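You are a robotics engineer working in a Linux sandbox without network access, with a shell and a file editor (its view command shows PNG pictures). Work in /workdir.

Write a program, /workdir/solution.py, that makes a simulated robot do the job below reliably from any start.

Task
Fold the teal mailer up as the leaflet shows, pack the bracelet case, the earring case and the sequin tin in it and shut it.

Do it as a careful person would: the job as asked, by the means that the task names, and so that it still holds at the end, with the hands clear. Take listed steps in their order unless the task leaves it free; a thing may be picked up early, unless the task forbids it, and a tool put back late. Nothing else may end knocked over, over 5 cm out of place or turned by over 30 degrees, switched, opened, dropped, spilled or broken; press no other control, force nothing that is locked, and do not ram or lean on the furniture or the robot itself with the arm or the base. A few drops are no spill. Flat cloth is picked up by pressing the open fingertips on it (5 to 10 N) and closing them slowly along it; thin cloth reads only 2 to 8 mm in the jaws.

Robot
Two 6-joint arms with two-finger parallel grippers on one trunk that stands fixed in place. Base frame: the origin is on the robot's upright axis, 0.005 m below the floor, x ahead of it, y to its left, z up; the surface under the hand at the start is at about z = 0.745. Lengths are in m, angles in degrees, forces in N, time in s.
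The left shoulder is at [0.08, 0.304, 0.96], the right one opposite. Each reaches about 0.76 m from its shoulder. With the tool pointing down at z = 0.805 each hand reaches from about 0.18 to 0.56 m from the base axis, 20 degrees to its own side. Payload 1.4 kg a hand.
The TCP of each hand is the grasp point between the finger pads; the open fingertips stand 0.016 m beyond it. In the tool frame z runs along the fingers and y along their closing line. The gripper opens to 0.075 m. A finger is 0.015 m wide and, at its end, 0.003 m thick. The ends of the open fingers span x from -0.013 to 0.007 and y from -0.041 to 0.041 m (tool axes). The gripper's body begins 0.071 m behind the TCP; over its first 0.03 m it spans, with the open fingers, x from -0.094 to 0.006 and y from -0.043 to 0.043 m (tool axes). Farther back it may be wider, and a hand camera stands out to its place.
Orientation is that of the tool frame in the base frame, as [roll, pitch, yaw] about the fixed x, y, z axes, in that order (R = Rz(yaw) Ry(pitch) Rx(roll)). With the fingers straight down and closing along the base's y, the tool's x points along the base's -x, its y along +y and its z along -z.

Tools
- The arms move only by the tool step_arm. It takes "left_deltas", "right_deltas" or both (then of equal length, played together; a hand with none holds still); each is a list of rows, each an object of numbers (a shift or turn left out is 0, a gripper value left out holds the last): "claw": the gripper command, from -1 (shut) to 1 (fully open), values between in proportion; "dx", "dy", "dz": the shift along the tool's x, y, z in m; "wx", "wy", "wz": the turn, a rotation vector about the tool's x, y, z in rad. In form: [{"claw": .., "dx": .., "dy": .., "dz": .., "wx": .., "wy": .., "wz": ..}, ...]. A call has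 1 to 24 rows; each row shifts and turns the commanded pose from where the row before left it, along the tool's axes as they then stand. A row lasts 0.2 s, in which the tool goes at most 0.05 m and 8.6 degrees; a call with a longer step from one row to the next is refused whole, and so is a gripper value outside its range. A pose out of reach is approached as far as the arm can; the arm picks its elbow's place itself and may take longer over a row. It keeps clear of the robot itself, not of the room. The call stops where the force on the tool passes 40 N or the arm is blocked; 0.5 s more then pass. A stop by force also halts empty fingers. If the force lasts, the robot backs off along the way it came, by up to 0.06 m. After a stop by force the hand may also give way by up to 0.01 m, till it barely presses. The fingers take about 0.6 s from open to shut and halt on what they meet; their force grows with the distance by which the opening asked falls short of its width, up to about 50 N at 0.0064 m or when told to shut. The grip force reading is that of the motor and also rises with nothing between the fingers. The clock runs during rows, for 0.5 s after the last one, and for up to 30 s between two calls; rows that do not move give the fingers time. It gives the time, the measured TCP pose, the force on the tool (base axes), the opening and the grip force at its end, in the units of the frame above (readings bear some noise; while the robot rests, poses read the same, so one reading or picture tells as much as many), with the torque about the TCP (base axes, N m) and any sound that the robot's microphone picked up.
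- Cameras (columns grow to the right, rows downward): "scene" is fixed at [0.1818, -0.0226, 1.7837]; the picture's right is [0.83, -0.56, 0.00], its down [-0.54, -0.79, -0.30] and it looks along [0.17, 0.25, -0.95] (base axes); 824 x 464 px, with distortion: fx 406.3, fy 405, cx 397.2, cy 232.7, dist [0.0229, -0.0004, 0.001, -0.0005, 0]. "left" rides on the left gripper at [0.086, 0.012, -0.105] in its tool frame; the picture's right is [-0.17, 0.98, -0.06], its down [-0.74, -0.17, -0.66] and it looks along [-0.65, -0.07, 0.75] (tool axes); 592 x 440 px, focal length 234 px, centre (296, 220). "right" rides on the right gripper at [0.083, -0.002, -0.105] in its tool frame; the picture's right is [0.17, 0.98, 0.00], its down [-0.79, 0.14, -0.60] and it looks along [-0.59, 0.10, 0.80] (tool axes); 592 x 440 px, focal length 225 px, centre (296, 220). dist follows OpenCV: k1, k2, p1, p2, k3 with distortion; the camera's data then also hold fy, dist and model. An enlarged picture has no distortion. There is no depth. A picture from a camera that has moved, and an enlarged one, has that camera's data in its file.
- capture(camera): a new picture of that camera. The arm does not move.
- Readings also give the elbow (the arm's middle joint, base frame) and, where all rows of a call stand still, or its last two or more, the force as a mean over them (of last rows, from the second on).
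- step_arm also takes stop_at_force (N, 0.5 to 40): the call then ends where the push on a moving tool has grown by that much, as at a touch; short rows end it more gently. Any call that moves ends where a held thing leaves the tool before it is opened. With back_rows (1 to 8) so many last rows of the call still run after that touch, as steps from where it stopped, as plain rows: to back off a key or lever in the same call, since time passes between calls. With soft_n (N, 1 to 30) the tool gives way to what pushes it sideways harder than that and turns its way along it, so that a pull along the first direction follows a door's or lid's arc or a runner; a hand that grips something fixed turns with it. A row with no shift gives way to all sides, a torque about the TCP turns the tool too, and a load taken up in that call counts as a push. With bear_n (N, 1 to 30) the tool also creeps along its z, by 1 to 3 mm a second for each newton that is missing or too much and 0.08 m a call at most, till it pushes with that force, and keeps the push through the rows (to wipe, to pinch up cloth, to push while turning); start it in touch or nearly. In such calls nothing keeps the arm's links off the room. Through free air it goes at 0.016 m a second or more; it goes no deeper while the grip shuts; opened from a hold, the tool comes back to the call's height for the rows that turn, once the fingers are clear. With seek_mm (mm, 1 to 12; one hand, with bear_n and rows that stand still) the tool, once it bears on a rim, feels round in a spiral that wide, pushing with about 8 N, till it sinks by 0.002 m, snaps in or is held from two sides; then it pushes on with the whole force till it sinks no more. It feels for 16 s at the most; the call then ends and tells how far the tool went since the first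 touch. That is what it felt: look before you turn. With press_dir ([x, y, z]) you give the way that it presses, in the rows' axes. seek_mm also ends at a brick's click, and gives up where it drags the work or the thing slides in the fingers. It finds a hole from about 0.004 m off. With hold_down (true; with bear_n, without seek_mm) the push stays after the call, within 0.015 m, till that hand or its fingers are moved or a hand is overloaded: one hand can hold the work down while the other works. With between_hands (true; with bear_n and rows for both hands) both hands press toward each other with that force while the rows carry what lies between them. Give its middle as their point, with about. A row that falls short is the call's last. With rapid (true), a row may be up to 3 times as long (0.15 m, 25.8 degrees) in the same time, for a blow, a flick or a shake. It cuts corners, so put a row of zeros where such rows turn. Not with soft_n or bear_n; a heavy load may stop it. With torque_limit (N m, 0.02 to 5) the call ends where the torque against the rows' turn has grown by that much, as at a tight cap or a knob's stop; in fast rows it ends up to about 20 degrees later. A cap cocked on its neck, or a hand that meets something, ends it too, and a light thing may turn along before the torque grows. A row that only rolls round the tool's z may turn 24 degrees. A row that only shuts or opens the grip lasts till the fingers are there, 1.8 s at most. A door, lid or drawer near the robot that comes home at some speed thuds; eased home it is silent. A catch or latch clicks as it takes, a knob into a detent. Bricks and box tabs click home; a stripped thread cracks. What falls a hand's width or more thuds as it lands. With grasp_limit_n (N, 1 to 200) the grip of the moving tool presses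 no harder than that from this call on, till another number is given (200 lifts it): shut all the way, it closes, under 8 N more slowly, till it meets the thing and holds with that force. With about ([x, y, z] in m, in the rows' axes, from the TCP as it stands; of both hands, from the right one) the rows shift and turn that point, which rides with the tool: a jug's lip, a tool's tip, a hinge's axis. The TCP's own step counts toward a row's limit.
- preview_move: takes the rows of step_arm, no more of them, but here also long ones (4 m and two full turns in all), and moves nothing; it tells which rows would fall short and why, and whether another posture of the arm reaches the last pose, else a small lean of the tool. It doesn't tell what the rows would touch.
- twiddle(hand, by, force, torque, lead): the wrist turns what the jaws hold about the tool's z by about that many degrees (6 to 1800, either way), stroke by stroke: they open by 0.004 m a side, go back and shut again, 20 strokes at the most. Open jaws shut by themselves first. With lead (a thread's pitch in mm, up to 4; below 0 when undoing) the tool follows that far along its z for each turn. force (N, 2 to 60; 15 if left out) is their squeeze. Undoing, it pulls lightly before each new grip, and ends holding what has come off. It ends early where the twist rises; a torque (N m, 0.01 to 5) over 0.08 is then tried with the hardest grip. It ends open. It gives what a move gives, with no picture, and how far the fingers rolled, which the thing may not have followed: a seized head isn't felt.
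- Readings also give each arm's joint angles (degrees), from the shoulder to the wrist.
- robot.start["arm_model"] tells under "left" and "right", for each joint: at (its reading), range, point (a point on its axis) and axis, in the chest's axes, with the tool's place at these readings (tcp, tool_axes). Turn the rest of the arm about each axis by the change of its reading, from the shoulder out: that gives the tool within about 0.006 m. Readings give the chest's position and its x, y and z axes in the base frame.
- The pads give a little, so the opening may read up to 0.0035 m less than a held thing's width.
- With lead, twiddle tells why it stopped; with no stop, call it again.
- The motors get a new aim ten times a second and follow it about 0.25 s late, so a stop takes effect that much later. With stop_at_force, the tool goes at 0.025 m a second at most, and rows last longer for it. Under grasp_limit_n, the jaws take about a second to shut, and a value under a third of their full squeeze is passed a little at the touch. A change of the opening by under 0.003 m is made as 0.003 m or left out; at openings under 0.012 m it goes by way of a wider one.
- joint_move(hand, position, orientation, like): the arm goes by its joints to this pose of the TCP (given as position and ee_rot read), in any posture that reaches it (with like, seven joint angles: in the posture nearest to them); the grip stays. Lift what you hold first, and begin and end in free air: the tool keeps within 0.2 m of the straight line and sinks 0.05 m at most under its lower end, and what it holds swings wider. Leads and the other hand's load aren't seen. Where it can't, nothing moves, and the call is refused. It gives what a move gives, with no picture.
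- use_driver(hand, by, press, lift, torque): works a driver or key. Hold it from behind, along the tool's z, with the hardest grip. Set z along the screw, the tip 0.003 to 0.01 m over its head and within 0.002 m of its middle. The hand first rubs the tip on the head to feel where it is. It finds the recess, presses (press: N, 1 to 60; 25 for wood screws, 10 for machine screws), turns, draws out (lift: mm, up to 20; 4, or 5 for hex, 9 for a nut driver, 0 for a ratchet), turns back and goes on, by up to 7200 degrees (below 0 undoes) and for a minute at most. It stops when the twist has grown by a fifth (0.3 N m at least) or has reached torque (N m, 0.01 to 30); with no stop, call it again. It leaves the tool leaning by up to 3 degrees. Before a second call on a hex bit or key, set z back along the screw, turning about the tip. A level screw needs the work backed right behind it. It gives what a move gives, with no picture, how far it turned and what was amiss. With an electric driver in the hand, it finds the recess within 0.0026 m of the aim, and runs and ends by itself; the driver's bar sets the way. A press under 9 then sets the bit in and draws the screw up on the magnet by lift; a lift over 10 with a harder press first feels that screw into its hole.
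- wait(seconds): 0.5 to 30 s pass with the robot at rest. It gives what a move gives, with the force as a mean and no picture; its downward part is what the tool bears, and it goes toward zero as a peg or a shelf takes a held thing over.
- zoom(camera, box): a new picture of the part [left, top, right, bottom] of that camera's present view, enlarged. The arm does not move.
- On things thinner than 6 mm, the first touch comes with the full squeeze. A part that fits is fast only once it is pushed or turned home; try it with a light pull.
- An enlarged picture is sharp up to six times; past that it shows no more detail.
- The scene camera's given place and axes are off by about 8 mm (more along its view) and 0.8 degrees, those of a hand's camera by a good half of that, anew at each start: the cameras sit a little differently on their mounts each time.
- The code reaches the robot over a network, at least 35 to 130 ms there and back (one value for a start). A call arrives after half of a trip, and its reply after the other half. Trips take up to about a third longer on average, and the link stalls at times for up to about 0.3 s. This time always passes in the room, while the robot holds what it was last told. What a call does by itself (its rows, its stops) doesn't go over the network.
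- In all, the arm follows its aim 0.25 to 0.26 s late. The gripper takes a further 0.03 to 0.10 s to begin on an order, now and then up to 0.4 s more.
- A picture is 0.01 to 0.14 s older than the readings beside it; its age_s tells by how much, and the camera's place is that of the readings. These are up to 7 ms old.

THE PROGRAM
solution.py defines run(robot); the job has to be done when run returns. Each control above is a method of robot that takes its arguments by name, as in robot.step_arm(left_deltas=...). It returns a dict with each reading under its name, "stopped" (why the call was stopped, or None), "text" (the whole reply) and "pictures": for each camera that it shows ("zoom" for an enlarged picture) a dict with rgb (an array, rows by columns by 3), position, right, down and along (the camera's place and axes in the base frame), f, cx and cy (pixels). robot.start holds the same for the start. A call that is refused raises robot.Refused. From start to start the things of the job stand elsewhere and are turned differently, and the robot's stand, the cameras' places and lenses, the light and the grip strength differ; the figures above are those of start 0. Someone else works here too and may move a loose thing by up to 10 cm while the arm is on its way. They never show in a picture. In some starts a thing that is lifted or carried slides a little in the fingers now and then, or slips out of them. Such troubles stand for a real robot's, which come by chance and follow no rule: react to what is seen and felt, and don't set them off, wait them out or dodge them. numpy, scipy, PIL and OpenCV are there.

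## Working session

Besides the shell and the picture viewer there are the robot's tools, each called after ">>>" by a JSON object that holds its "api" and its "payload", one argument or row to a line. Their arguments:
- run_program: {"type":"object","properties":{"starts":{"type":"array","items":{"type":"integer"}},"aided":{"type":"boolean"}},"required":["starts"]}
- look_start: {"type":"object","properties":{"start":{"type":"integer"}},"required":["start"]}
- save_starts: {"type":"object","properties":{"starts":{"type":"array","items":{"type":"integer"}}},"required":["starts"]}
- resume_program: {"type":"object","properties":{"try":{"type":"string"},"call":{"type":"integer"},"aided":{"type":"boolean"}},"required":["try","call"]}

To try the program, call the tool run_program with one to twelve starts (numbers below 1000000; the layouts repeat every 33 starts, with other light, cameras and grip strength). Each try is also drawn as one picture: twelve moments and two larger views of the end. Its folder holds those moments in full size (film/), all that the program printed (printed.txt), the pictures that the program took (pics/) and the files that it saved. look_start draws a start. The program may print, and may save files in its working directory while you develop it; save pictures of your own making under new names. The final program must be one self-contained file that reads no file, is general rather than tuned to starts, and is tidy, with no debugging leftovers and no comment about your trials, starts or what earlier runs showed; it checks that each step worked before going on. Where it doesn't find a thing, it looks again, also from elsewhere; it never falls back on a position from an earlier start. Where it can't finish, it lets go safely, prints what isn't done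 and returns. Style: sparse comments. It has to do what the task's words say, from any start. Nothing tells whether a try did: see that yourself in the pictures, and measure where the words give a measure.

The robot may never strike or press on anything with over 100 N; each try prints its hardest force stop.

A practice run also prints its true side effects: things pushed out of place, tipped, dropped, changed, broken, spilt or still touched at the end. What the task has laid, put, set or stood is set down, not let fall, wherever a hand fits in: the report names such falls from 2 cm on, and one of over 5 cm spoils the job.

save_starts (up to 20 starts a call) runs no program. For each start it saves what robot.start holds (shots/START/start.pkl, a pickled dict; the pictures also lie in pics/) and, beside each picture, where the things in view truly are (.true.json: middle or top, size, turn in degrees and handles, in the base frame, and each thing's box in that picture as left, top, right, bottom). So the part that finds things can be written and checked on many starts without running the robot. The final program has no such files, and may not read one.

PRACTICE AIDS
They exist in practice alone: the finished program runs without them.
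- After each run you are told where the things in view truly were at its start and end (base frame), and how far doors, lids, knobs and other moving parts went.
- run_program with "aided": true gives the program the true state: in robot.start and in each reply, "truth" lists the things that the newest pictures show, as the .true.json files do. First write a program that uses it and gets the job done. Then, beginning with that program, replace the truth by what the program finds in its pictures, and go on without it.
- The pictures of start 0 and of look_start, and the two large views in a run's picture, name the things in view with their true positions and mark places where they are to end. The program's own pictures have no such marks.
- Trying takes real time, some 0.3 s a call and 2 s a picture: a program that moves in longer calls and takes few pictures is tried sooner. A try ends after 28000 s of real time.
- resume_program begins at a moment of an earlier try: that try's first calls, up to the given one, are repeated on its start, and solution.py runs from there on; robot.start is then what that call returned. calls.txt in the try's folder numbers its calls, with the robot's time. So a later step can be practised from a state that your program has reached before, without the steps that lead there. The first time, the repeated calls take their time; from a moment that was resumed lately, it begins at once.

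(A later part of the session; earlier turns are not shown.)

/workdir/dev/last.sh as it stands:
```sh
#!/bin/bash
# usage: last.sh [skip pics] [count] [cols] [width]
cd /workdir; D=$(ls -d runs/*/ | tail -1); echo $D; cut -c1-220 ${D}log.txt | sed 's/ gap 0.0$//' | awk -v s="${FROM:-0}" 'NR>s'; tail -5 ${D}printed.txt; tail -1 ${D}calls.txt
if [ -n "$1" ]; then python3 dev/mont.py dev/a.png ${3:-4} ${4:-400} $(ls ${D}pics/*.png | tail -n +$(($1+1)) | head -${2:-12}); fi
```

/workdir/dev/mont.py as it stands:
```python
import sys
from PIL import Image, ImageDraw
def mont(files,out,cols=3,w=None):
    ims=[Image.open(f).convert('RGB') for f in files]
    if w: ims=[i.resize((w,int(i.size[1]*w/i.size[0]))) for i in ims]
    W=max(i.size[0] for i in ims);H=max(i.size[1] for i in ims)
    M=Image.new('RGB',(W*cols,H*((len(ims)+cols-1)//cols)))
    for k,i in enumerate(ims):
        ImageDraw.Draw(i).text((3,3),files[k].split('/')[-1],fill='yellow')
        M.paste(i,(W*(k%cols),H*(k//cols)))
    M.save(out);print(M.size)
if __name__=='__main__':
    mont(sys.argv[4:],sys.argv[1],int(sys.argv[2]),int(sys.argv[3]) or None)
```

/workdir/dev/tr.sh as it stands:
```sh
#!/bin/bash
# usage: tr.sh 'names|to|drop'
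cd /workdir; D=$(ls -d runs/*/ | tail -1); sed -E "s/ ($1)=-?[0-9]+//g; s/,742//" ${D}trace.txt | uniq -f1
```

```bash
cd /workdir && cat dev/x1.py
```

```text
from x0 import *
LONG={'front':'front wall','back':'back wall','lid':'lid','tuck':'tuck flap'}
for _s in HANDS:
    for k,v in {'front ear':'front ear','back ear':'back ear','outer':'outer wall','top':'wall top','inner':'inner wall','wing':'lid wing'}.items():LONG[f'{_s} {k}']=f'{_s} {v}'
PARK={'left':frame(attitude(180),[.3,.42,.99]),'right':frame(attitude(180),[.3,-.36,.99])}
sin=lambda a:np.sin(np.radians(a));cos=lambda a:np.cos(np.radians(a))
class Ops(Dev):
    def ang(s,n):return s.angle(LONG[n])
    def see(s,*cams):
        for c in cams or('left',):
            s.scene() if c=='scene' else s.pic(c)
        s.track()
    def drag(s,x,y,yaw,f=11,z=55):
        G=frame(turn(Z,yaw),[x,y,s.M[2,3]]);opts=[]
        for a in(s.L,s.R):
          for u in(-130,130):
            for side in(0,180,-25,25,155,205):
                P=frame(attitude(side),np.r_[u,0,2]*MM)
                try:m=min(np.min(np.r_[q-a.limits[:,0],a.limits[:,1]-q]) for q in(a.solve(blend(s.M,G,k)@P) for k in(0,.5,1)))
                except OutOfReach:continue
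                opts.append((m-.1*(side%180>0),a,u,side,P))
        m,a,u,side,P=max(opts,key=lambda o:o[0]);log('drag',a.name,u,side,round(m,2))
        s.hold(a,u,0,(side,),.074,f,z=z,tag='')
        n=int(max(np.array(apart(s.M@P,G@P))/[.012,5]))+1;W=[blend(s.M,G,i/n)@P for i in range(n+1)];p=Path(a)
        for A,B in zip(W,W[1:]):p.line(B,rows=3 if A is W[0] else 1,force=unit(B[:3,3]-A[:3,3])*f*.6-f*Z)
        s.go(p,tag='drag')
        s.go(Path(a).line(a.tip(),rows=3,force=-f*Z).shift([0,0,.003],rows=3,relax=True).shift([0,0,.08]))
        if not s.rb.start:s.M=G
    def pinch(s,name,along,roll=45,sq=13,f=26,slow=8,inset=None,a=None):
        a=a or s.L;_,place,out,poly=PANELS[name];w=max(np.array(poly)@out[:2])-place;n=-out
        h=place*out+along*np.abs(np.cross(out,Z));th=s.ang(name);w*=cos(th)
        b=inset or min(10,72.5-w)
        def PB(d,z,lean,gap):
            T=s.P(*(h+d*n+z*Z),side,*(lean*n[:2]));y=T[:3,1]*np.sign(T[:3,1]@s.F(*n));T[:3,3]-=y*gap/2;return T
        l0=-2.5;g=(w+b)*MM;opts=[]
        for a in(s.L,s.R):
            for side in heading(out)+np.array([90,-90]):
                r=-1
                try:
                    m=np.degrees(a.solve(PB(b,50,l0,.075))[2])
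                    for r in np.arange(0,roll+5,5):a.solve(PB(b,2,r,g))
                except OutOfReach:pass
                if r>0:opts.append((r+min(m,50),a,side))
        _,a,side=max(opts,key=lambda o:o[0]);log(name,a.name,side)
        s.go(Path(a).swing(PB(b,50,l0,.075),gap=.075).line(PB(b,9,l0,.075),.01))
        s.steer(Path(a).stay(),within=.001,tries=3)
        s.go(Path(a).line(PB(b,2,l0,.075),.003).stay(1).stay(4,force=(0,0,-f)))
        p=Path(a).line(PB(b,2,l0+4,g),rows=slow,gap=w*MM)
        for r in np.arange(l0+10,roll,7):
            try:p.line(PB(b,2,r,g),.03)
            except OutOfReach:r-=7;break
        s.go(p,tag='roll %d'%r,grasp_limit_n=sq);s.pic(a.name)
        s.go(Path(a).line(PB(b,2,r-18,g),rows=3).line(PB(b,2,r-18,.075),rows=2,gap=.075,force=(0,0,-8)))
        s.go(Path(a).line(PB(b,10,0,.075),rows=5,relax=True).shift([0,0,.07]),grasp_limit_n=200);s.see(a.name)
    def margin(s,a,P):return float(a.ease(P))
    def move(s,x,y,yaw,a=None):
        a=a or s.L;G=frame(turn(Z,yaw),[x,y,s.M[2,3]]);th=s.ang('front');opts=[];r=41 if th<50 else 36
        def A(u,t,slope,side,lx,dz=0):return frame(turn(X,90-slope)@attitude(side,lx,0),np.array([u,-61.5-r*cos(t),r*sin(t)+dz])*MM)
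        for u in(-40,-25,25,40):
          for side in(0,180):
            for lx in(0,-12,12,-24,24):
              for s1 in((62,75) if th<50 else(th,th+10)):
                s0=max(62,th);m=min(s.margin(a,blend(s.M,G,k)@A(u,t,t,side,lx,dz)) for k,t,dz in((0,s0,0),(0,s0,45),(.5,s1,0),(1,s1,0),(1,s1,45)))
                opts.append((min(m,15)-abs(lx)*.2-(s1-s0)*.2,u,side,lx,s0,s1))
        m,u,side,lx,s0,s1=max(opts);log('move',max(opts))
        P=s.M@A(u,th,s0,side,lx,1.5);c=s.F(0,sin(s0),cos(s0));g0=(63-r)*sin(s0-th)*MM;P[:3,3]-=c*g0/2
        s.go(Path(a).swing(P@frame(origin=(0,0,-.06)),gap=.032).line(P@frame(origin=(0,0,-.025)),.012));s.steer(Path(a).stay(),within=.0015)
        s.go(Path(a).line(P,.007),tag='around');s.pic(a.name)
        s.go(Path(a).stay(1,gap=g0+.002).line(s.M@A(u,s0,s0,side,lx),rows=5,gap=0).stay(3),tag='grip',grasp_limit_n=30);s.see(a.name)
        K=invert(s.M)@a.tip();K=frame(turn(X,s0-s1),(0,0,.002))@K if s0==s1 else frame(origin=(0,0,.002))@about(-.0615*Y,turn(X,s0-s1))@K
        n=int(max(np.array(apart(s.M@K,G@K))/[.012,4]))+1;p=Path(a)
        for i in range(1,n+1):p.line(blend(s.M,G,i/n)@K)
        s.steer(p,tag='carried');s.pic(a.name)
        if not s.rb.start:s.M=G
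        s.track()
        p=Path(a).stay(2,relax=True).stay(2,gap=.06)
        s.go(p.line(p.pose@frame(origin=(0,0,-.05))),grasp_limit_n=200);s.see(a.name)
    def back(s,top=142,U=-30):
        L,R=s.L,s.R;t0=s.ang('tuck');lx=-15
        def chain(b,D,lean=40):
            e=min(b,11+.43*(b-11));q=lambda e:max(e,11+(e-11)/.43)
            Q=fold({'back':b,'lid':q(.8*e),'tuck':t0+.27*e})['tuck'];slope=heading(Q[1:3,1])
            return carry(Q,[U,61.5+D,-4-max(0,15*sin(60-slope))]),slope
        P=lambda p,lean:s.P(*p,turn(X,-lean)@attitude(180,lx,0))
        p0,_=chain(0,223);p0[2]=max(p0[2],3.5)
        s.go(Path(L).swing(P(p0+[0,36,40],40),gap=.003))
        s.hold(R,U,-40,(turn(X,48)@attitude(180,0,0),),.008,14,z=70)
        s.go(Path(L).line(P(p0+[0,32,1],40),.01));s.steer(Path(L).stay(),within=.001)
        s.steer(Path(L).line(P(p0,40),.005),tag='hook');s.pic('left')
        for b in(2,4,7,10,14,19,25,32,39,46):
            p,slope=chain(b,221);s.steer(Path(L).line(P(p,40),.012),tries=1,tag='lift %d %d'%(b,slope) if b in(7,19,46) else '')
            if b in(7,19,46):s.scene((0,100,60),.25)
        s.save('lifted')
        for D,bb,l in((190,52,28),(160,58,24),(130,64,20),(100,70,16),(80,76,14)):
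            p=carry(fold({'back':bb,'lid':l})['lid'],[U,61.5+D,-4]);s.steer(Path(L).line(P(p,40),.01),tries=1)
        s.steer(Path(L).stay(),tag='low');s.scene((0,60,60),.25)
        s.back2(U)
    def wallP(s,end,U,t,lean,side,lx,r=50,off=0):
        ev=1 if end=='back' else -1
        return s.P(*s.spot(end,U,ev*(61.5+r),off+np.interp(t,[100,150],[4,1.5])+max(0,10*sin(67-t)),**{end:t}),turn(X,-ev*lean)@attitude(side,lx,0))
    def crease(s,a,end,P,goal=156,f=14):
        ev=1 if end=='back' else -1
        for i in range(14):
            p=carry(invert(s.M),a.tip()[:3,3])*1e3;t=heading([ev*p[1]-61.5,p[2]])
            if i:log('   tip angle %.0f true %.0f'%(t,s.ang(end)))
            if i and t>goal-2 or i>1 and not s.rb.start:break
            t=np.clip(t+3,143,goal);g=f+min(i*.6,4)
            s.go(Path(a).line(P(t),rows=5,force=s.F(0,-ev*g*.15,-g)),tag='press')
        s.pic(a.name)
        s.go(Path(a).line(P(148),rows=5,force=s.F(0,-ev,-3)))
        p=Path(a)
        for t in(135,120,108,98,90,83,76,68):p.line(P(t),rows=3,relax=True)
        s.go(p);s.go(Path(a).shift(s.F(0,ev*.04,.06)));s.fake(**{end:90,'left %s ear'%end:-28,'right %s ear'%end:-28})
    def back2(s,U=-30):
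        L,R=s.L,s.R
        P=lambda b:s.wallP('back',U,b,np.interp(b,[88,140],[40,28]),180,-12,np.interp(b,[84,110],[62,50]))
        for b in np.linspace(84,137,7):s.steer(Path(L).line(P(b),rows=2),tries=1,tag='push %d'%b if b>125 else '')
        s.crease(L,'back',P);s.unhold(R);s.see('scene')
    def angles(s):return {n:s.ang(n) for n in LONG}
    def spot(s,name,u,v,off,**ang):
        A=s.angles();A.update({k.replace('_',' '):x for k,x in ang.items()});s.A=A
        return carry(fold(A)[name],[u,v,-off])
    def check(s,tag=''):
        if s.rb.start:return
        import clear
        H=[(a.name[0],invert(s.M)@a.tip(a.goal),a.gap) for a in(s.L,s.R)]
        for h in H:h[1][:3,3]*=1e3
        log('   chk',tag,'ease %.0f %.0f'%tuple(a.ease(a.tip(a.goal)) for a in(s.L,s.R)),clear.report(H,fold(getattr(s,'A',None) or s.angles()),PANELS))
    def fake(s,**ang):
        seen=[t['name'] for t in (s.rb.__dict__.get('last') or s.rb.start).get('truth') or []]
        for k,x in ang.items():
            n='teal mailer '+LONG[k.replace('_',' ')]
            if n not in seen:s.rb.truth[n]={'now':x}
    def unhold(s,a,up=.09):
        p=Path(a).line(a.tip(),rows=3,relax=True);s.go(p.line(p.pose@frame(origin=(0,0,-.012)),rows=2).shift([0,0,up]))
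    def front(s,U=-22):
        L,R=s.L,s.R;t0=s.ang('front')
        P=lambda t:s.wallP('front',U,t,np.interp(t,[80,140],[38,30]),0,5,np.interp(t,[84,110],[53,50]))
        s.go(Path(L).swing(s.P(-160,0,110,0,-5,-5),gap=.05));s.go(Path(R).swing(frame(origin=s.F(0,-.025,.04))@P(t0),gap=.003))
        s.hold(L,-148,26,(0,-5,-3),.05,22,z=60)
        s.steer(Path(R).line(frame(origin=s.F(0,-.015,0))@P(t0),.01),within=.001,tries=3);s.check()
        for t in np.linspace(t0+3,137,int((137-t0)/9)):
            s.steer(Path(R).line(P(t),rows=2),tag='front %d'%t if t>120 else '',tries=1);s.check(round(t))
        s.crease(R,'front',P);s.see('right')
    def ear(s,side,end,top=158):
        sg=-1 if side=='left' else 1;a=s.b.arms[side];ev=1 if end=='back' else -1;name=f'{side} {end} ear';w=s.ang(end)
        keys=[(0,270,-40,-8),(30,272,-40,-16),(55,275,-36,-28),(78,255,-27,-36),(95,220,-25,-32),(115,198,-25,-25),(160,185,-25,-24)] if ev>0 else [(0,180,-28,-22),(90,180,-32,0),(170,180,-26,14)]
        def P(t,off=0):
            cam,lx,ly=[np.interp(t,*np.array(keys).T[[0,i]]) for i in(1,2,3)]
            return s.P(*s.spot(name,sg*(95.3+45),ev*(61.5+14),6+off,**{name:t,end:np.interp(t,[0,40],[w,83])}),90-sg*(cam-90),-sg*lx,ly)
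        t0=s.ang(name)
        s.go(Path(a).swing(frame(origin=s.F(sg*.05,0,.08))@P(t0,18-2*ev),gap=.003));s.check('above')
        s.steer(Path(a).line(P(t0,18-2*ev),.012));s.check()
        for t in np.linspace(t0+5,top,int((top-t0)/15)):
            s.steer(Path(a).line(P(t),rows=2),tries=1+(t>top-1),tag='ear %d'%t if t>top-1 else '');s.check(round(t))
        s.pic(side)
        p=Path(a)
        for t in(140,125,110,98,88,78,65):p.line(P(t),rows=2,relax=True)
        s.go(p.shift(s.F(sg*.04,-.03*(ev>0),.08)));s.fake(**{name:82});s.check('off');s.see(side)
    def fear(s,side,top=160):
        sg=-1 if side=='left' else 1;a=s.b.arms[side];name=f'{side} front ear';w=s.ang('front');t0=s.ang(name)
        def P(t,wall,off=0,up=0,roll=None):
            p=s.spot(name,sg*(95.3+38),-61.5-35-up,off,**{name:t,'front':wall});h=90-sg*(90-(t if roll is None else roll))
            return s.P(*p,turn(X,90-wall)@turn(Z,h)@attitude(180,-15,0))
        ts=next(t for t in np.arange(t0,60,2) if min(a.ease(P(t0,w,0,z,t)) for z in(0,45))>3);log('front ear from',t0,ts)
        s.go(Path(a).swing(P(t0,w,0,60,ts),gap=.045));s.steer(Path(a).line(P(t0,w,0,35,ts)));s.check()
        s.steer(Path(a).line(P(t0,w,0,0,ts),.01),tag='around');s.check()
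        s.go(Path(a).stay(1,gap=.016).line(P(ts,w),rows=4,gap=0).stay(2),tag='grip',grasp_limit_n=15);s.pic(side)
        for W in np.split(np.linspace(ts,top,19)[1:],3):
            p=Path(a)
            for t in W:p.line(P(t,84))
            s.steer(p,tries=1,tag='ear %d'%t);s.check(t)
        s.pic(side);p=Path(a)
        for t in np.linspace(top,90,14):p.line(P(t,85),relax=True)
        s.go(p.stay(3,gap=.03));s.pic(side);s.go(Path(a).line(P(90,85,0,50)),grasp_limit_n=200);s.fake(**{name:90});s.see(side)
    def square(s,side,f=7):
        sg=-1 if side=='left' else 1;a=s.b.arms[side];f0,b0=s.ang('front'),s.ang('back')
        def P(wf,wb,dz=0):
            A,B=[s.spot(f'{side} {e} ear',sg*(95.3+45),ev*(61.5+52.5),0,front=wf,back=wb) for e,ev in(('front',-1),('back',1))]
            y=unit((B-A)*[.5,1,.5]);R=spin(np.cross(Y,y))@attitude(90-90*sg,sg*3,0)
            return s.P(*((A+B)/2+dz*Z-R@[-2,0,0]),R),(np.linalg.norm(B-A)-5)*MM
        T,g=P(f0,b0,40);s.go(Path(a).swing(T,gap=g));s.steer(Path(a).line(P(f0,b0,8)[0],.008),within=.001,tries=3,tag='over ears');s.pic(side);s.check()
        p=Path(a).line(P(f0,b0,0)[0],rows=3,force=(0,0,-2))
        for k in np.linspace(0,1,6)[1:]:
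            T,g=P(f0+(93-f0)*k,b0+(93-b0)*k);p.line(T,gap=g,force=(0,0,-f*k-2*(1-k)))
        s.go(p.stay(2),tag='down');s.pic(side);s.check()
        p=Path(a).stay(3,force=(0,0,0))
        for w in(91,89,87,85):
            T,g=P(w,w);p.line(T,rows=2,gap=g)
        s.go(p.shift([0,0,.008],rows=3).shift([0,0,.04]));s.fake(front=88,back=88);s.see(side)
    def sideP(s,side,t1,phi,lean,gap,r=46,V=-22,off=0):
        sg=-1 if side=='left' else 1;h2=np.interp(phi,[30,80,140,180],[0,11,66,90])
        p=s.spot(side+' inner',sg*(168+r),V,off+np.interp(t1+phi,[90,180],[4.5,1.5]),**{side+' outer':t1,side+' top':h2,side+' inner':phi-h2})
        if gap is None:gap=(sg*(sg*100.5-p[0]))/cos(lean)*MM
        return s.finger(*p,(turn(Y,sg*lean)@attitude(270,0,-20),),gap,(sg,0,0)),gap
    def holdat(s,side,u,gap=.07,f=22,v=-14):
        a=s.b.arms[side];sg=-1 if side=='left' else 1;att=(90-90*sg,sg*28,0)
        s.go(Path(a).swing(s.P(sg*u,v,115,*att),gap=gap));s.hold(a,sg*u,v,att,gap,f,z=60)
    def side0(s,side,top=97,V=-14,r=42):
        a=s.b.arms[side];sg=-1 if side=='left' else 1;f0=s.ang(side+' inner')
        def P(t1,phi,slope,off=0):return s.P(*s.spot(side+' inner',sg*(168+r),V,off,**{side+' outer':t1,side+' top':0,side+' inner':phi}),turn(Y,sg*(90-slope))@attitude(270,0,-20))
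        s0=50;g0=(62-r)*sin(s0-f0);P0=P(0,f0,s0,g0/2-2)
        s.go(Path(a).swing(P0@frame(origin=(0,0,-.08)),gap=.024).line(P0@frame(origin=(0,0,-.028)),.012));s.steer(Path(a).stay(),within=.0015)
        s.steer(Path(a).line(P0,.007),tag='around');s.check()
        s.go(Path(a).stay(1,gap=g0*MM+.002).line(P(8,s0-8,s0),rows=5,gap=0).stay(2),tag='grip',grasp_limit_n=20)
        W=[(t,np.interp(t,[8,40,top],[s0,75,104])) for t in np.linspace(18,top,8)]
        for t,sl in W:s.steer(Path(a).line(P(t,sl-t,sl),rows=2),tries=1,tag='up'*int(t>90));s.check(round(t))
        s.pic(side);p=Path(a)
        for t in(85,70,55,45):p.line(P(t,15,t+15),relax=True)
        s.go(p.stay(2,gap=.024).line(p.pose@frame(origin=(0,0,-.035))),grasp_limit_n=200)
        s.go(Path(a).shift(s.F(sg*.035,0,-.02),gap=.003));s.fake(**{side+' outer':45,side+' inner':10});s.see(side)
    def rollP(s,side,t1,phi,lean,gap=None,r=19,V=-18,off=0):
        sg=-1 if side=='left' else 1;h2=np.interp(phi,[28,58,130,180],[0,11,75,80])
        p=s.spot(side+' inner',sg*(168+r),V,off+np.interp(t1+phi,[90,180],[4.5,1.5]),**{side+' outer':t1,side+' top':h2,side+' inner':phi-h2})
        if gap is None:gap=(100.5-sg*p[0])/cos(lean)*MM
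        return s.finger(*p,(turn(Y,sg*lean)@attitude(270,0,-20),),gap,(sg,0,0)),gap
    def side1(s,side):
        a=s.b.arms[side];sg=-1 if side=='left' else 1;f0=s.ang(side+' inner')+s.ang(side+' top');t0=s.ang(side+' outer')
        s.steer(Path(a).line(s.rollP(side,t0,f0,48,.036,r=45,off=18)[0],gap=.036).line(s.rollP(side,t0,f0,48,.036,off=10)[0]));s.check()
        for k in np.linspace(.2,1,5):
            s.steer(Path(a).line(s.rollP(side,t0+(90-t0)*k,f0+8*k,48-18*k,.036)[0],rows=2),tries=1);s.check(k)
        s.pic(side)
        for phi in(50,65,80,95,110,125):
            P,g=s.rollP(side,90,phi,np.interp(phi,[50,125],[28,18]),np.interp(phi,[95,125],[.036,.029]))
            s.steer(Path(a).line(P,rows=3,gap=g,force=3*s.F(-sg*cos(phi)*(phi<90),0,-sin(phi))),tries=1,tag='phi %d'%phi);s.check(phi);log('     ',s.ang(side+' outer'),s.ang(side+' top'),s.ang(side+' inner'))
        s.pic(side)
    def side2(s,side):
        a=s.b.arms[side];p=Path(a)
        for phi in(137,148,159,170,180):
            P,g=s.rollP(side,90,phi,(180-phi)/3.5);p.line(P,rows=2,gap=g-.002)
        s.go(p.stay(3,gap=0),tag='shut',grasp_limit_n=20);s.pic(side);s.save('shut')
        s.go(Path(a).stay(4,force=(0,0,-12)),tag='drag');s.pic(side)
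        s.go(Path(a).line(a.tip(),rows=3,relax=True).stay(4,gap=.04),grasp_limit_n=200);s.pic(side)
```

>>> {"api": "resume_program", "payload": {
  "try": "059_start12",
  "call": 324,
  "aided": true
}}

```text
start 12: the program ran to its end; ended at 510 s after 21 calls; force stops 0; side effects: mailer is still touched; mailer left inner is still touched; picture: runs/060_start12/film.png
truly, at the start (base frame, m): teal mailer middle [0.4, 0.095, 0.742], turned -98.0 degrees; bracelet case middle [0.498, -0.207, 0.758], turned 96.0 degrees; teal mailer inside top [0.404, 0.094, 0.744], turned -98.0 degrees; earring case middle [0.388, -0.193, 0.758], turned 134.0 degrees; sequin tin middle [0.317, -0.218, 0.758], turned -92.0 degrees; teal mailer front wall middle [0.308, 0.107, 0.742], turned to 0.0 degrees (shut 90.0, open 0.0); teal mailer left front ear middle [0.326, 0.228, 0.742], turned to -0.0 degrees (shut 90.0, open 0.0); teal mailer right front ear middle [0.293, -0.014, 0.742], turned to -0.0 degrees (shut 90.0, open 0.0); teal mailer left outer wall middle [0.418, 0.223, 0.742], turned to 0.0 degrees (shut 90.0, open 0.0); teal mailer right outer wall middle [0.383, -0.034, 0.742], turned to 0.0 degrees (shut 90.0, open 0.0); teal mailer back wall middle [0.492, 0.082, 0.742], turned to -0.0 degrees (shut 90.0, open 0.0); teal mailer left wall top middle [0.422, 0.258, 0.742], turned to 0.0 degrees (shut 90.0, open 0.0); teal mailer right wall top middle [0.378, -0.069, 0.742], turned to 0.0 degrees (shut 90.0, open 0.0); teal mailer right inner wall middle [0.373, -0.103, 0.742], turned to 0.0 degrees (shut 90.0, open 0.0); order board middle [0.418, -0.208, 0.745], turned -89.0 degrees; teal mailer left inner wall middle [0.427,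 0.292, 0.742], turned to 0.0 degrees (shut 90.0, open 0.0)
truly, at the end (base frame, m): teal mailer middle [0.432, 0.113, 0.742], turned -85.0 degrees; bracelet case middle [0.498, -0.207, 0.758], turned 96.0 degrees; teal mailer inside top [0.436, 0.114, 0.744], turned -85.0 degrees; earring case middle [0.388, -0.193, 0.758], turned 134.0 degrees; sequin tin middle [0.317, -0.218, 0.758], turned -92.0 degrees; teal mailer left wall top middle [0.424, 0.212, 0.808], turned to 32.1 degrees (shut 90.0, open 0.0); teal mailer left front ear middle [0.385, 0.205, 0.776], turned to 89.0 degrees (shut 90.0, open 0.0); teal mailer left inner wall middle [0.426, 0.189, 0.789], turned to 106.3 degrees (shut 90.0, open 0.0); teal mailer left outer wall middle [0.424, 0.213, 0.774], turned to 87.5 degrees (shut 90.0, open 0.0); teal mailer right back ear middle [0.48, 0.018, 0.776], turned to 81.2 degrees (shut 90.0, open 0.0); teal mailer right front ear middle [0.402, 0.01, 0.776], turned to 77.7 degrees (shut 90.0, open 0.0); teal mailer right outer wall middle [0.443, -0.016, 0.742], turned to 0.0 degrees (shut 90.0, open 0.0); teal mailer back wall middle [0.498, 0.119, 0.773], turned to 81.5 degrees (shut 90.0, open 0.0); teal mailer front wall middle [0.366, 0.108, 0.773], turned to 81.4 degrees (shut 90.0, open 0.0); teal mailer right wall top middle [0.446, -0.051, 0.742], turned to 0.3 degrees (shut 90.0, open 0.0); teal mailer left lid wing middle [0.511, 0.231, 0.863], turned to 0.2 degrees (shut 90.0, open 0.0)
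truly, parts that move: teal mailer front wall turns from 90 (shut) to 0 (open) degrees: 0 at the start, 0 to 86 on the way, 81.4 at the end; teal mailer left front ear turns from 90 (shut) to 0 (open) degrees: -0 at the start, -0 to 90.5 on the way, 89 at the end; teal mailer right front ear turns from 90 (shut) to 0 (open) degrees: -0 at the start, -0 to 81.4 on the way, 77.7 at the end; teal mailer left outer wall turns from 90 (shut) to 0 (open) degrees: 0 at the start, 0 to 90.5 on the way, 87.5 at the end; teal mailer right outer wall turns from 90 (shut) to 0 (open) degrees: 0 at the start, 0 to 0 on the way, 0 at the end; teal mailer back wall turns from 90 (shut) to 0 (open) degrees: -0 at the start, -0 to 85 on the way, 81.5 at the end; teal mailer left wall top turns from 90 (shut) to 0 (open) degrees: 0 at the start, -1.7 to 41.4 on the way, 32.1 at the end; teal mailer right wall top turns from 90 (shut) to 0 (open) degrees: 0 at the start, 0 to 0.3 on the way, 0.3 at the end
```

```bash
cd /workdir && cat dev/x0.py && cat src/a_arm.py && cat src/b_model.py
```

```text
import sys;sys.path.insert(0,'/workdir/dev')
for _f in('a_arm','b_model'):exec(compile(open(f'/workdir/src/{_f}.py').read(),_f,'exec'))
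from devkit import *
import vis
def balls(a,q):
    tool,p,_=a.chain(q)
    return np.vstack([np.linspace(p[1],p[2],6),np.linspace(p[2],p[3],7),carry(tool@frame(origin=TIP),HAND_BALLS[:,:3])])
BR=np.array([50]*6+[22]*6+[68,12,12,8,8,12,12,32,58,16])
def between(b):return (np.linalg.norm(balls(b.left,b.left.goal)[:,None]-balls(b.right,b.right.goal),axis=-1)*1e3-BR[:,None]-BR).min()
def calibrate(b,M):
    obs=[]
    for a in b.arms.values(): b.settle(a)
    park={h:frame(attitude(180),[.3,s*.3,.97]) for h,s in(('left',1),('right',-1))}
    park['right'][1,3]=-.22;park['left'][1,3]=.42
    b.play(Path(b.right).swing(park['right']))
    for h in HANDS:
        a=b.arms[h];c=carry(M,[0.08 if h=='right' else 0,0,0]);az=a.bearing(c)
        for roll,lx,ly,dr,dz in((-80,-10,0,0,.1),(-30,-30,20,.04,.13),(0,0,0,-.02,.08),(30,-25,-20,.08,.12),(80,-15,0,0,.1)):
            for back in np.arange(0,.3,.02):
                try:p=Path(a).swing(frame(turn(Z,az)@attitude(180+roll,lx,ly),c+turn(Z,az)@[dr-back,0,dz]));break
                except OutOfReach:pass
            b.play(p);pic=b.robot.capture(camera=h)['pictures'][h]
            R,t,n,e,sd,_=vis.fitcam(pic,carry(M,vis.P3+[0,0,.0016]),vis.N3@M[:3,:3].T);obs.append((a,a.q.copy(),frame(R,t),sd,pic))
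        b.play(Path(a).swing(park[h]))
    def res(x):
        G=M@frame(turn(Z,np.degrees(x[3])),x[:3])@invert(M);o=[]
        for i,h in enumerate(HANDS):
            y=x[4+i*12:16+i*12];a=b.arms[h];a.offset=y[:6].copy();a.eye_fix=frame(spin(y[9:]),y[6:9])
        for a,q,T,sd,_ in obs:
            T=G@T@invert(a.eye);C=a.camera(q)@invert(a.eye)
            o.append(np.r_[(C[:3,3]-T[:3,3])*1e3,np.degrees(rotvec(C[:3,:3]@T[:3,:3].T))]/np.r_[np.hypot(sd[:3]*300,.6),np.hypot(sd[3:]*20,.18)])
        return np.r_[np.ravel(o),x/np.r_[[.0005]*3,.003,([.015]*4+[.04]*2+[.003]*3+[.005]*3)*2]]
    r=least_squares(res,np.zeros(28),x_scale=.01,loss='soft_l1');log('cal rms',res(r.x)[:60].reshape(-1,6).std(0),r.x[:4]*1e3)
    for a in b.arms.values():log(a.name,np.degrees(a.offset),a.eye[:3,:3]@a.eye_fix[:3,3]*1e3)
    pickle.dump([(a.name,q,T,sd,pic) for a,q,T,sd,pic in obs],open('calobs.pkl','wb'))
def truepose(rb):
    T=rb.truth;c=np.array(T['teal mailer']['centre'])-[0,0,.001]
    return frame(turn(Z,T['teal mailer']['yaw']),c)
class Dev:
    def __init__(s,robot,ck=None,at=None):
        if ck:
            n,s.b,s.M,s.cam=pickle.load(open('/workdir/runs/'+ck,'rb'));s.b.robot=s.rb=Spy(robot,at or n)
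            for a in s.b.arms.values():a.load=getattr(a,'load',np.zeros(9));a.limits[2,0]=np.radians(22);a.home_shape=a.shape(a.tool@frame(origin=TIP));a.sense=np.sign(a.shape(a.chain(a.home+.01)[0]@frame(origin=TIP))-a.home_shape)
            if at and robot.start:
                s.b.note(robot.start)
                for a in s.b.arms.values():s.b.settle(a);a.gap=robot.start[a.name+'_finger_gap']
        else:
            s.rb=Spy(robot);s.b=Body(s.rb);s.M=truepose(s.rb);s.cam=robot.start['pictures']['scene'];T=s.rb.truth
            s.M[:3,:3]=turn(Z,heading(np.array(T['teal mailer right wall top']['centre'])-T['teal mailer left outer wall']['centre']))
            calibrate(s.b,s.M);s.save('cal')
        s.L,s.R=s.b.left,s.b.right;s.rec=[]
    def save(s,tag):
        s.b.robot=None;s.b.heard='';pickle.dump((s.rb.n,s.b,s.M,s.cam),open(tag+'.pkl','wb'));s.b.robot=s.rb;log('SAVED',tag,s.rb.n)
    def P(s,u,v,z,*att): return s.M@frame(attitude(*att) if np.ndim(att[0])==0 else att[0],np.array([u,v,z])*MM)
    def steer(s,*paths,**k):s.go(*paths,how='steer',**k)
    def go(s,*paths,tag='',how='play',**k):
        try:getattr(s.b,how)(*paths,**k)
        except Trouble as e:
            log('TROUBLE',e)
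            if 'fell short' in str(e):raise
            for a in s.b.arms.values():s.b.settle(a)
        for p in paths:
            a=p.arm;r=s.b.reply;I=invert(s.M)
            s.rec.append((tag,a.name,a.q,a.goal,a.command,a.load,r[a.name+'_force'],r[a.name+'_wrist_torque']))
            if tag:log(f'#{s.rb.n}',tag,a.name[0],'at%.0f,%.0f,%.0f'%tuple((I@a.tip(a.goal))[:3,3]*1e3),'err%.0f,%.0f,%.0f'%tuple((I@a.tip()-I@a.tip(a.goal))[:3,3]*1e3),'F%.0f,%.0f,%.0f'%tuple(I[:3,:3]@r[a.name+'_force']),"g",round(r[a.name+"_finger_gap"]*1e3,1),r.get(a.name+"_finger_force"))
    def pic(s,h): return s.rb.capture(camera=h)
    def scene(s,p=(0,30,40),h=.2):
        cam=s.cam;d=carry(s.M,np.array(p)*MM)-cam['position'];z=d@cam['along'];x=d@cam['right']/z*cam['f']+cam['cx'];y=d@cam['down']/z*cam['f']+cam['cy'];h=h/z*cam['f']
        return s.rb.zoom(camera='scene',box=[max(0,int(x-h)),max(0,int(y-h)),min(824,int(x+h)),min(464,int(y+h))])
    def tipzoom(s,a,y=0,h=30):
        pic=s.b.arms[a.name];C=a.eye;d=carry(invert(C),TIP+[0,y,0]);x,y=d[:2]/d[2]*238+[296,220]
        return s.rb.zoom(camera=a.name,box=[int(x-h*1.33),int(y-h),int(x+h*1.33),int(y+h)])
    def track(s):
        t=s.rb.truth.get('teal mailer')
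        if t:s.M[:2,3]=t['centre'][:2];s.M[:3,:3]=turn(Z,t['yaw'])
    def nudge(s,a,vec,rows=2,tag='',gap=None,**k):
        v=s.M[:3,:3]@vec*MM/rows
        s.b.note(s.rb.step_arm(**{a.name+'_deltas':[a.row(frame(origin=v)@a.command,a.gap if gap is None else gap) for _ in range(rows)]},**k))
        I=invert(s.M);p=(I@a.tip())[:3,3]*1e3
        if tag:log(f'#{s.rb.n}',tag,a.name[0],'is',p,'F',I[:3,:3]@s.b.reply[a.name+'_force'])
        return p
    def angle(s,n): return s.rb.truth.get('teal mailer '+n,{'now':0})['now']
    def F(s,*f): return s.M[:3,:3]@f
    def hold(s,a,u,v,att,gap=.06,f=16,tag='hold',z=40):
        s.go(Path(a).swing(s.P(u,v,z,*att),gap=gap).line(s.P(u,v,10,*att),.01).line(s.P(u,v,2,*att),.003).stay(1).stay(4,force=(0,0,-f)),tag=tag)
    def finger(s,u,v,z,att,gap,toward):
        T=s.P(u,v,z,*att);y=T[:3,1]*np.sign(T[:3,1]@s.F(*toward));T[:3,3]+=y*gap/2;return T
"""Fold a roll-end mailer, pack three things in it and shut it."""
from contextlib import suppress

import cv2
import numpy as np
from scipy.optimize import least_squares
from scipy.spatial.transform import Rotation

MM = 0.001
HANDS = ("left", "right")
JOINTS = [0, 1, 3, 4, 5, 6]
TIP = np.array([-0.001, 0.0, 0.016])
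OPENING = 0.075
WRIST = np.array([-0.043, 0.0, -0.182])
WRIST_LINK = 0.074
HAND_BALLS = MM * np.array([[-4, 36, -20, 40], [-4, -36, -20, 40], [-7, 48, -72, 44], [-7, -48, -72, 44],
                            [-80, 49, -79, 43], [-80, -49, -79, 43], [-52, 0, -135, 61], [-44, 0, -217, 55],
                            [89, 5, -137, 38]])
PLAY = np.radians([0.28, 0.7, 0.65, 0.5, 0.48, 0.4])
STIFFNESS = np.array([80.0, 80.0, 85.0, 14.0, 11.0, 11.0])
LEAD = np.radians([6, 6, 6, 14, 14, 8])
X, Y, Z = np.eye(3)


class Trouble(Exception):
    """A step did not work."""


class OutOfReach(Trouble):
    """A planned pose has no free posture."""


# ---------------------------------------------------------------- geometry

def unit(v):
    v = np.asarray(v, float)
    return v / np.maximum(np.linalg.norm(v, axis=-1, keepdims=True), 1e-12)


def spin(vector):
    return cv2.Rodrigues(np.asarray(vector, float))[0]


def turn(axis, degrees):
    return spin(unit(axis) * np.radians(degrees))


def rotvec(matrix):
    return Rotation.from_matrix(matrix).as_rotvec()


def frame(rotation=np.eye(3), origin=(0, 0, 0)):
    pose = np.eye(4)
    pose[:3, :3], pose[:3, 3] = rotation, origin
    return pose


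def invert(pose):
    return frame(pose[:3, :3].T, -pose[:3, :3].T @ pose[:3, 3])


def carry(pose, points):
    return np.asarray(points, float) @ pose[:3, :3].T + pose[:3, 3]


def about(point, rotation):
    return frame(rotation, point - rotation @ point)


def blend(a, b, share):
    step = rotvec(a[:3, :3].T @ b[:3, :3]) * share
    return frame(a[:3, :3] @ spin(step), a[:3, 3] + (b[:3, 3] - a[:3, 3]) * share)


def apart(a, b):
    """Distance in metres and angle in degrees between two poses."""
    angle = np.linalg.norm(rotvec(a[:3, :3].T @ b[:3, :3]))
    return np.linalg.norm(a[:3, 3] - b[:3, 3]), np.degrees(angle)


def heading(vector):
    return np.degrees(np.arctan2(vector[1], vector[0]))


def wrap(degrees):
    return (degrees + 180) % 360 - 180


def attitude(camera_side, lean_x=0.0, lean_y=0.0):
    """Fingers down, camera toward that heading, wrist leaning toward x and y."""
    lean = spin(np.radians([-lean_y, lean_x, 0.0]))
    return lean @ turn(Z, camera_side) @ turn(X, 180)


# --------------------------------------------------------------------- arm

class Arm:
    """Kinematics of one arm, as read from its motors and as it truly stands."""

    def __init__(self, name, start):
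        model = start["arm_model"][name]
        chest = np.array(start["chest position"])
        self.name = name
        self.home = np.radians(model["at"])[JOINTS]
        self.limits = np.radians(model["range"])[JOINTS] + np.radians([3, -3])
        self.limits[2, 0] = np.radians(22)
        self.points = np.array(model["point"])[JOINTS] + chest
        self.axes = unit(np.array(model["axis"])[JOINTS])
        self.tool = frame(spin(rotvec(np.array(model["tool_axes"]).T)), model["tcp"] + chest)
        self.home_shape = self.shape(self.tool @ frame(origin=TIP))
        self.sense = np.sign(self.shape(self.chain(self.home + 0.01)[0] @ frame(origin=TIP)) - self.home_shape)
        self.offset = np.zeros(6)
        self.sag = np.array([0, -0.025, 0, -0.02, 0, 0])
        self.eye = invert(self.reading(start)) @ camera_pose(start["pictures"][name])
        self.eye_fix = np.eye(4)
        self.q = self.home.copy()
        self.goal = self.home.copy()
        self.slack = np.zeros(6)
        self.load = np.zeros(9)
        self.command = self.tool.copy()
        self.gap = OPENING

    def reading(self, reply):
        angles = reply[self.name + "_ee_rot"]
        return frame(Rotation.from_euler("xyz", angles, degrees=True).as_matrix(),
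                     reply[self.name + "_position"])

    def chain(self, q):
        """The TCP's pose and each joint's point and axis."""
        rotation, shift = np.eye(3), np.zeros(3)
        points, axes = np.empty((6, 3)), np.empty((6, 3))
        for i, (point, axis) in enumerate(zip(self.points, self.axes)):
            points[i], axes[i] = rotation @ point + shift, rotation @ axis
            rotation = rotation @ spin(axis * (q[i] - self.home[i]))
            shift = points[i] - rotation @ point
        return frame(rotation, shift) @ self.tool, points, axes

    def bent(self, q):
        _, points, axes = self.chain(q)
        lever = points[5] - points
        return q + self.offset + self.sag * (axes[:, 0] * lever[:, 1] - axes[:, 1] * lever[:, 0])

    def tip(self, q=None):
        """The true pose of the point between the fingertips."""
        return self.chain(self.bent(self.q if q is None else q))[0] @ frame(origin=TIP)

    def camera(self, q=None):
        return self.tip(q) @ frame(origin=-TIP) @ self.eye @ self.eye_fix

    def bearing(self, point):
        return heading(np.asarray(point) - self.points[0])

    def shape(self, poses):
        """The six angles that the arm's links make for these fingertip poses."""
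        upper, fore = np.linalg.norm(np.diff(self.points[1:4], axis=0), axis=1)
        reach = poses[..., :3, :3] @ WRIST + poses[..., :3, 3] - self.points[0]
        base = np.arctan2(reach[..., 1], reach[..., 0])
        out = np.stack([np.cos(base), np.sin(base), 0 * base], -1)
        aside = np.cross(Z, out)
        x, y, z = np.moveaxis(poses[..., :3, :3], -1, 0)
        pitch = np.arctan2((z * out).sum(-1), -z[..., 2])
        shoulder = self.points[1] - self.points[0]
        ahead = (reach * out).sum(-1) - np.hypot(*shoulder[:2]) - WRIST_LINK * np.sin(pitch)
        above = reach[..., 2] - shoulder[2] + WRIST_LINK * np.cos(pitch)
        elbow = np.arccos(np.clip((ahead ** 2 + above ** 2 - upper ** 2 - fore ** 2) / (2 * upper * fore), -1, 1))
        rise = np.arctan2(above, ahead) + np.arctan2(fore * np.sin(elbow), upper + fore * np.cos(elbow))
        x, y, z = ((axis * aside).sum(-1) for axis in (x, y, z))
        return np.stack([base, rise, elbow, rise - elbow - pitch, np.arcsin(z.clip(-1, 1)), np.arctan2(x, y)], -1)

    def inverse(self, poses):
        return self.home + self.sense * (self.shape(poses) - self.home_shape)

    def solve(self, pose):
        """Joint readings at which the fingertips truly have this pose."""
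        wanted = self.inverse(pose)
        q = wanted - self.offset
        for _ in range(2):
            if not np.all((self.limits[:, 0] < q) & (q < self.limits[:, 1])):
                raise OutOfReach(f"the {self.name} hand cannot reach {pose[:3, 3].round(3).tolist()}")
            q = q + wanted - self.inverse(self.tip(q))
        return q

    def ease(self, poses):
        """How far poses stay from the joints' ends (degrees) and from the robot's body (mm)."""
        q = self.inverse(poses) - self.offset
        joints = np.degrees(np.minimum(q - self.limits[:, 0], self.limits[:, 1] - q).min(-1))
        x, y, z = np.moveaxis(poses[..., :3, :3] @ HAND_BALLS[:, :3].T + poses[..., :3, 3:], -2, 0)
        beam = np.stack([x - 0.14, np.abs(z - 0.823) - 0.025, np.abs(y) - 0.42])
        beam = np.linalg.norm(np.maximum(beam, 0), axis=0)
        mount = np.hypot(np.maximum(np.hypot(x - 0.06, np.abs(y) - 0.3) - 0.04, 0), np.maximum(z - 0.97, 0))
        room = np.minimum(np.minimum(beam, mount), np.hypot(x, y)) - HAND_BALLS[:, 3]
        return np.minimum(joints, room.min(-1) / MM - 8)

    def order(self, q, load):
        """The pose to command so that the soft joints settle at q.

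        The load is the force to exert, followed by a learnt lead for each joint.
        """
        self.slack = np.clip(self.slack + (q - self.goal) / np.radians(0.12), -1, 1)
        self.goal, self.load = q, load
        now, points, axes = self.chain(q)
        torque = np.cross(axes, carry(now, TIP) - points) @ load[:3]
        aim = q + PLAY * self.slack + torque / STIFFNESS + load[3:]
        margin = np.radians([2.5, 2.5, 6, 2.5, 2.5, 2.5])
        return self.chain(np.clip(aim, self.limits[:, 0] - margin, self.limits[:, 1] + margin))[0]

    def row(self, pose, gap):
        step = invert(self.command) @ pose
        self.command, self.gap = pose, gap
        row = dict(zip(("dx", "dy", "dz", "wx", "wy", "wz"),
                       map(float, np.r_[step[:3, 3], rotvec(step[:3, :3])])))
        row["claw"] = float(np.clip(2 * gap / OPENING - 1, -1, 1))
        return row


def camera_pose(picture):
    axes = np.c_[picture["right"], picture["down"], picture["along"]]
    return frame(spin(rotvec(axes)), picture["position"])


class Path:
    """Planned rows of one arm, each as joint readings, load and opening."""

    def __init__(self, arm):
        self.arm, self.rows = arm, []
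        self.q, self.load, self.gap = arm.goal, arm.load, arm.gap

    @property
    def pose(self):
        return self.arm.tip(self.q)

    def add(self, postures, force=None, gap=None, relax=False):
        load = np.zeros(9) if relax else self.load.copy()
        if force is not None:
            load[:3] = force
        gap = self.gap if gap is None else gap
        for i, q in enumerate(postures, 1):
            self.rows.append((q, self.load + (load - self.load) * i / len(postures), gap))
        self.q, self.load, self.gap = postures[-1], load, gap
        return self

    def line(self, pose, step=0.02, rows=1, **options):
        begin = self.pose
        distance, angle = apart(begin, pose)
        count = max(rows, int(np.ceil(max(distance / step, angle / 7.5))))
        return self.add([self.arm.solve(blend(begin, pose, i / count)) for i in range(1, count + 1)], **options)

    def shift(self, vector, *spacing, **options):
        return self.line(frame(origin=vector) @ self.pose, *spacing, **options)

    def stay(self, rows=1, **options):
        return self.add([self.q] * rows, **options)

    def swing(self, pose, gap=None):
        """Go by the joints, through free air."""
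        end = self.arm.solve(pose)
        marks = [self.arm.tip(q) for q in np.linspace(self.q, end, 7)]
        spans = np.array([apart(a, b) for a, b in zip(marks, marks[1:])]) / [0.036, 6.8]
        count = max(1, int(np.ceil(6 * spans.max())))
        return self.add(list(np.linspace(self.q, end, count + 1)[1:]), gap=gap, relax=True)


class Body:
    """Both arms, and the calls that move them."""

    def __init__(self, robot):
        self.robot = robot
        self.arms = {name: Arm(name, robot.start) for name in HANDS}
        self.left, self.right = self.arms["left"], self.arms["right"]
        self.reply = robot.start
        self.heard = ""

    def note(self, reply):
        self.reply = reply
        self.heard += reply["text"]
        for name, arm in self.arms.items():
            if name + "_joint angles" in reply:
                arm.q = np.radians(reply[name + "_joint angles"])[JOINTS]

    def settle(self, arm):
        """Make the commanded pose known again: it becomes the present one."""
        pose = arm.chain(arm.q)[0]
        angles = Rotation.from_matrix(pose[:3, :3]).as_euler("xyz", degrees=True)
        with suppress(self.robot.Refused):
            self.note(self.robot.joint_move(hand=arm.name, position=pose[:3, 3].tolist(),
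                                            orientation=angles.tolist()))
        arm.command, arm.goal = pose, arm.q.copy()
        arm.slack, arm.load = np.zeros(6), np.zeros(9)

    def play(self, *paths, **options):
        length = max(len(path.rows) for path in paths)
        lists = {path.arm.name + "_deltas": [] for path in paths}
        for path in paths:
            if len(path.rows) < length:
                path.stay(length - len(path.rows))
        for i in range(length):
            begins = [path.arm.command for path in paths]
            ends = [path.arm.order(*path.rows[i][:2]) for path in paths]
            parts = int((np.array([apart(*pair) for pair in zip(begins, ends)]) / [0.049, 8.5]).max()) + 1
            for path, begin, end in zip(paths, begins, ends):
                for k in range(1, parts + 1):
                    row = path.arm.row(blend(begin, end, k / parts), path.rows[i][2])
                    lists[path.arm.name + "_deltas"].append(row)
        total = len(next(iter(lists.values())))
        for first in range(0, total, 24):
            chunk = {key: rows[first:first + 24] for key, rows in lists.items()}
            self.note(self.robot.step_arm(**chunk, **options))
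            if self.reply["stopped"] or "out of reach" in self.reply["text"]:
                raise Trouble(self.reply["stopped"] or "an arm fell short")

    def steer(self, *paths, within=3 * MM, tries=2, **options):
        """Play the paths, then lead each joint by what it lags behind."""
        arms = [path.arm for path in paths]
        for _ in range(tries):
            self.play(*paths, **options)
            for arm in arms:
                lead = np.clip(arm.load[3:] + 0.8 * (arm.goal - arm.q), -LEAD, LEAD)
                arm.load = np.r_[arm.load[:3], lead]
            miss = max(apart(arm.tip(), arm.tip(arm.goal))[0] for arm in arms)
            if miss < within:
                break
            paths = [Path(arm).stay() for arm in arms]
        return miss


# ------------------------------------------------------------------ mailer
# Its axes: u to its right, v toward the lid, z up; the origin lies in the middle of the floor's card.

HALF_CARD = 1.3


def mirrored(half):
    return half + [(-u, v) for u, v in reversed(half)]


def cut_panels():
    """Each panel of the blank: its parent, its hinge's place and outward way, and its outline in mm."""
    panels = {
        "floor": (None, 0, X, mirrored([(98.2, -61.5), (98.2, 61.5)])),
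        "front": ("floor", 61.5, -Y, mirrored([(4, -114.8), (9, -119.5), (10.3, -124.5), (95.3, -124.5),
                                               (95.3, -61.5)])),
        "back": ("floor", 61.5, Y, mirrored([(95.3, 61.5), (95.3, 124.5)])),
        "lid": ("back", 124.5, Y, mirrored([(87.3, 124.5), (87.3, 243.9)])),
        "tuck": ("lid", 243.9, Y, mirrored([(82.5, 243.9), (82.5, 276), (81.3, 284), (77, 291.5),
                                            (69, 297.7), (59, 300)])),
    }
    ear = [(95.3, 65), (149, 65), (153, 69), (153, 107), (128.5, 120.5), (95.3, 122.5)]
    wing = [(87.3, 127), (96, 128.5), (105, 133), (113, 139), (123, 149.5), (141, 177.5), (141, 218),
            (87.3, 236.5)]
    for side, sign in (("left", -1), ("right", 1)):
        for name, parent, place, outline in (
                ("front ear", "front", 95.3, [(u, -v) for u, v in reversed(ear)]),
                ("back ear", "back", 95.3, ear),
                ("wing", "lid", 87.3, wing),
                ("outer", "floor", 98.2, [(98.2, -62.8), (161.2, -62.8), (161.2, 62.8), (98.2, 62.8)]),
                ("top", side + " outer", 161.2, [(161.2, -59), (168, -59), (168, 59), (161.2, 59)]),
                ("inner", side + " top", 168, [(168, -58.7), (230, -56), (230, 56), (168, 58.7)])):
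            panels[f"{side} {name}"] = (parent, place, sign * X, [(sign * u, v) for u, v in outline][::sign])
    return panels


PANELS = cut_panels()


def fold(angles):
    """The pose of each panel in the mailer's axes, in mm, for these hinge angles."""
    poses = {}
    for name, (parent, place, outward, _) in PANELS.items():
        hinge = about(place * outward, turn(np.cross(outward, Z), angles.get(name, 0.0)))
        poses[name] = poses[parent] @ hinge if parent else np.eye(4)
    return poses
```

```bash
cd /workdir && dev/last.sh; dev/tr.sh 'right|lid|tuck|wing' | tail -25
```

```text
runs/060_start12/
  #332 432,113,742 y-85 B=81 F=80 Lbe=89 Lfe=89 Li=37 Lo=89 Lt=3 Rbe=81 Rfe=78
#333 phi 50 l at-100,-18,76 err3,0,1 F-2,-0,2 g 35.8 0.0
      90.4 7.1 48.6
#334 phi 65 l at-96,-18,72 err1,0,-0 F-3,-3,4 g 36.0 0.1
      90.4 10.2 59.9
#335 phi 80 l at-93,-18,67 err-1,-0,-1 F-2,-1,5 g 36.0 0.0
      90.4 13.4 72.2
#336 phi 95 l at-91,-18,61 err-2,-0,-1 F-2,-2,6 g 36.0 0.1
      90.5 13.8 88.6
#337 phi 110 l at-89,-18,56 err3,1,1 F-1,-3,4 g 32.0 0.6
      90.3 12.7 97.5
#338 phi 125 l at-89,-18,51 err2,0,-0 F-1,-3,4 g 29.2 0.7
      90.3 11.4 114.3
  #339 432,113,742 y-85 B=81 F=80 Lbe=90 Lfe=90 Li=114 Lo=90 Lt=11 Rbe=81 Rfe=78
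SAVED side1 339
#340 shut l at-95,-18,45 err2,0,1 F-0,-1,3 g 15.2 15.1
  #341 432,113,742 y-85 B=81 F=81 Lbe=90 Lfe=90 Li=126 Lo=90 Lt=33 Rbe=81 Rfe=78
SAVED shut 341
#342 drag l at-95,-18,45 err2,-1,-0 F-0,0,12 g 13.0 14.5
  #343 432,113,742 y-85 B=81 F=81 Lbe=90 Lfe=90 Li=124 Lo=90 Lt=41 Rbe=81 Rfe=78
  #345 432,113,742 y-85 B=82 F=81 Lbe=89 Lfe=89 Li=106 Lo=88 Lt=32 Rbe=81 Rfe=78
SAVED side2 345
345 510.1 s capture
#325 432,113 y-85 B=81 F=81 Lbe=82 Lfe=81 Li=25 Lo=43 Lt=-2 Rbe=81 Rfe=78
#327 432,113 y-85 B=81 F=81 Lbe=82 Lfe=81 Li=29 Lo=54 Rbe=81 Rfe=78
#328 432,113 y-85 B=81 F=80 Lbe=83 Lfe=83 Li=32 Lo=62 Lt=1 Rbe=81 Rfe=78
#329 432,113 y-85 B=81 F=80 Lbe=85 Lfe=85 Li=33 Lo=69 Lt=1 Rbe=81 Rfe=78
#330 432,113 y-85 B=81 F=80 Lbe=87 Lfe=87 Li=36 Lo=79 Lt=2 Rbe=81 Rfe=78
#331 432,113 y-85 B=81 F=80 Lbe=89 Lfe=89 Li=37 Lo=89 Lt=3 Rbe=81 Rfe=78
#333 432,113 y-85 B=81 F=80 Lbe=90 Lfe=90 Li=49 Lo=90 Lt=7 Rbe=81 Rfe=78
#334 432,113 y-85 B=81 F=80 Lbe=90 Lfe=90 Li=60 Lo=90 Lt=10 Rbe=81 Rfe=78
#335 432,113 y-85 B=81 F=80 Lbe=90 Lfe=90 Li=72 Lo=90 Lt=13 Rbe=81 Rfe=78
#336 432,113 y-85 B=81 F=80 Lbe=90 Lfe=90 Li=89 Lo=90 Lt=14 Rbe=81 Rfe=78
#337 432,113 y-85 B=81 F=80 Lbe=90 Lfe=90 Li=98 Lo=90 Lt=13 Rbe=81 Rfe=78
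#338 432,113 y-85 B=81 F=80 Lbe=90 Lfe=90 Li=114 Lo=90 Lt=11 Rbe=81 Rfe=78
#340 432,113 y-85 B=81 F=81 Lbe=90 Lfe=90 Li=126 Lo=90 Lt=33 Rbe=81 Rfe=78
#342 432,113 y-85 B=81 F=81 Lbe=90 Lfe=90 Li=124 Lo=90 Lt=41 Rbe=81 Rfe=78
#344 432,113 y-85 B=82 F=81 Lbe=89 Lfe=89 Li=106 Lo=88 Lt=32 Rbe=81 Rfe=78
```

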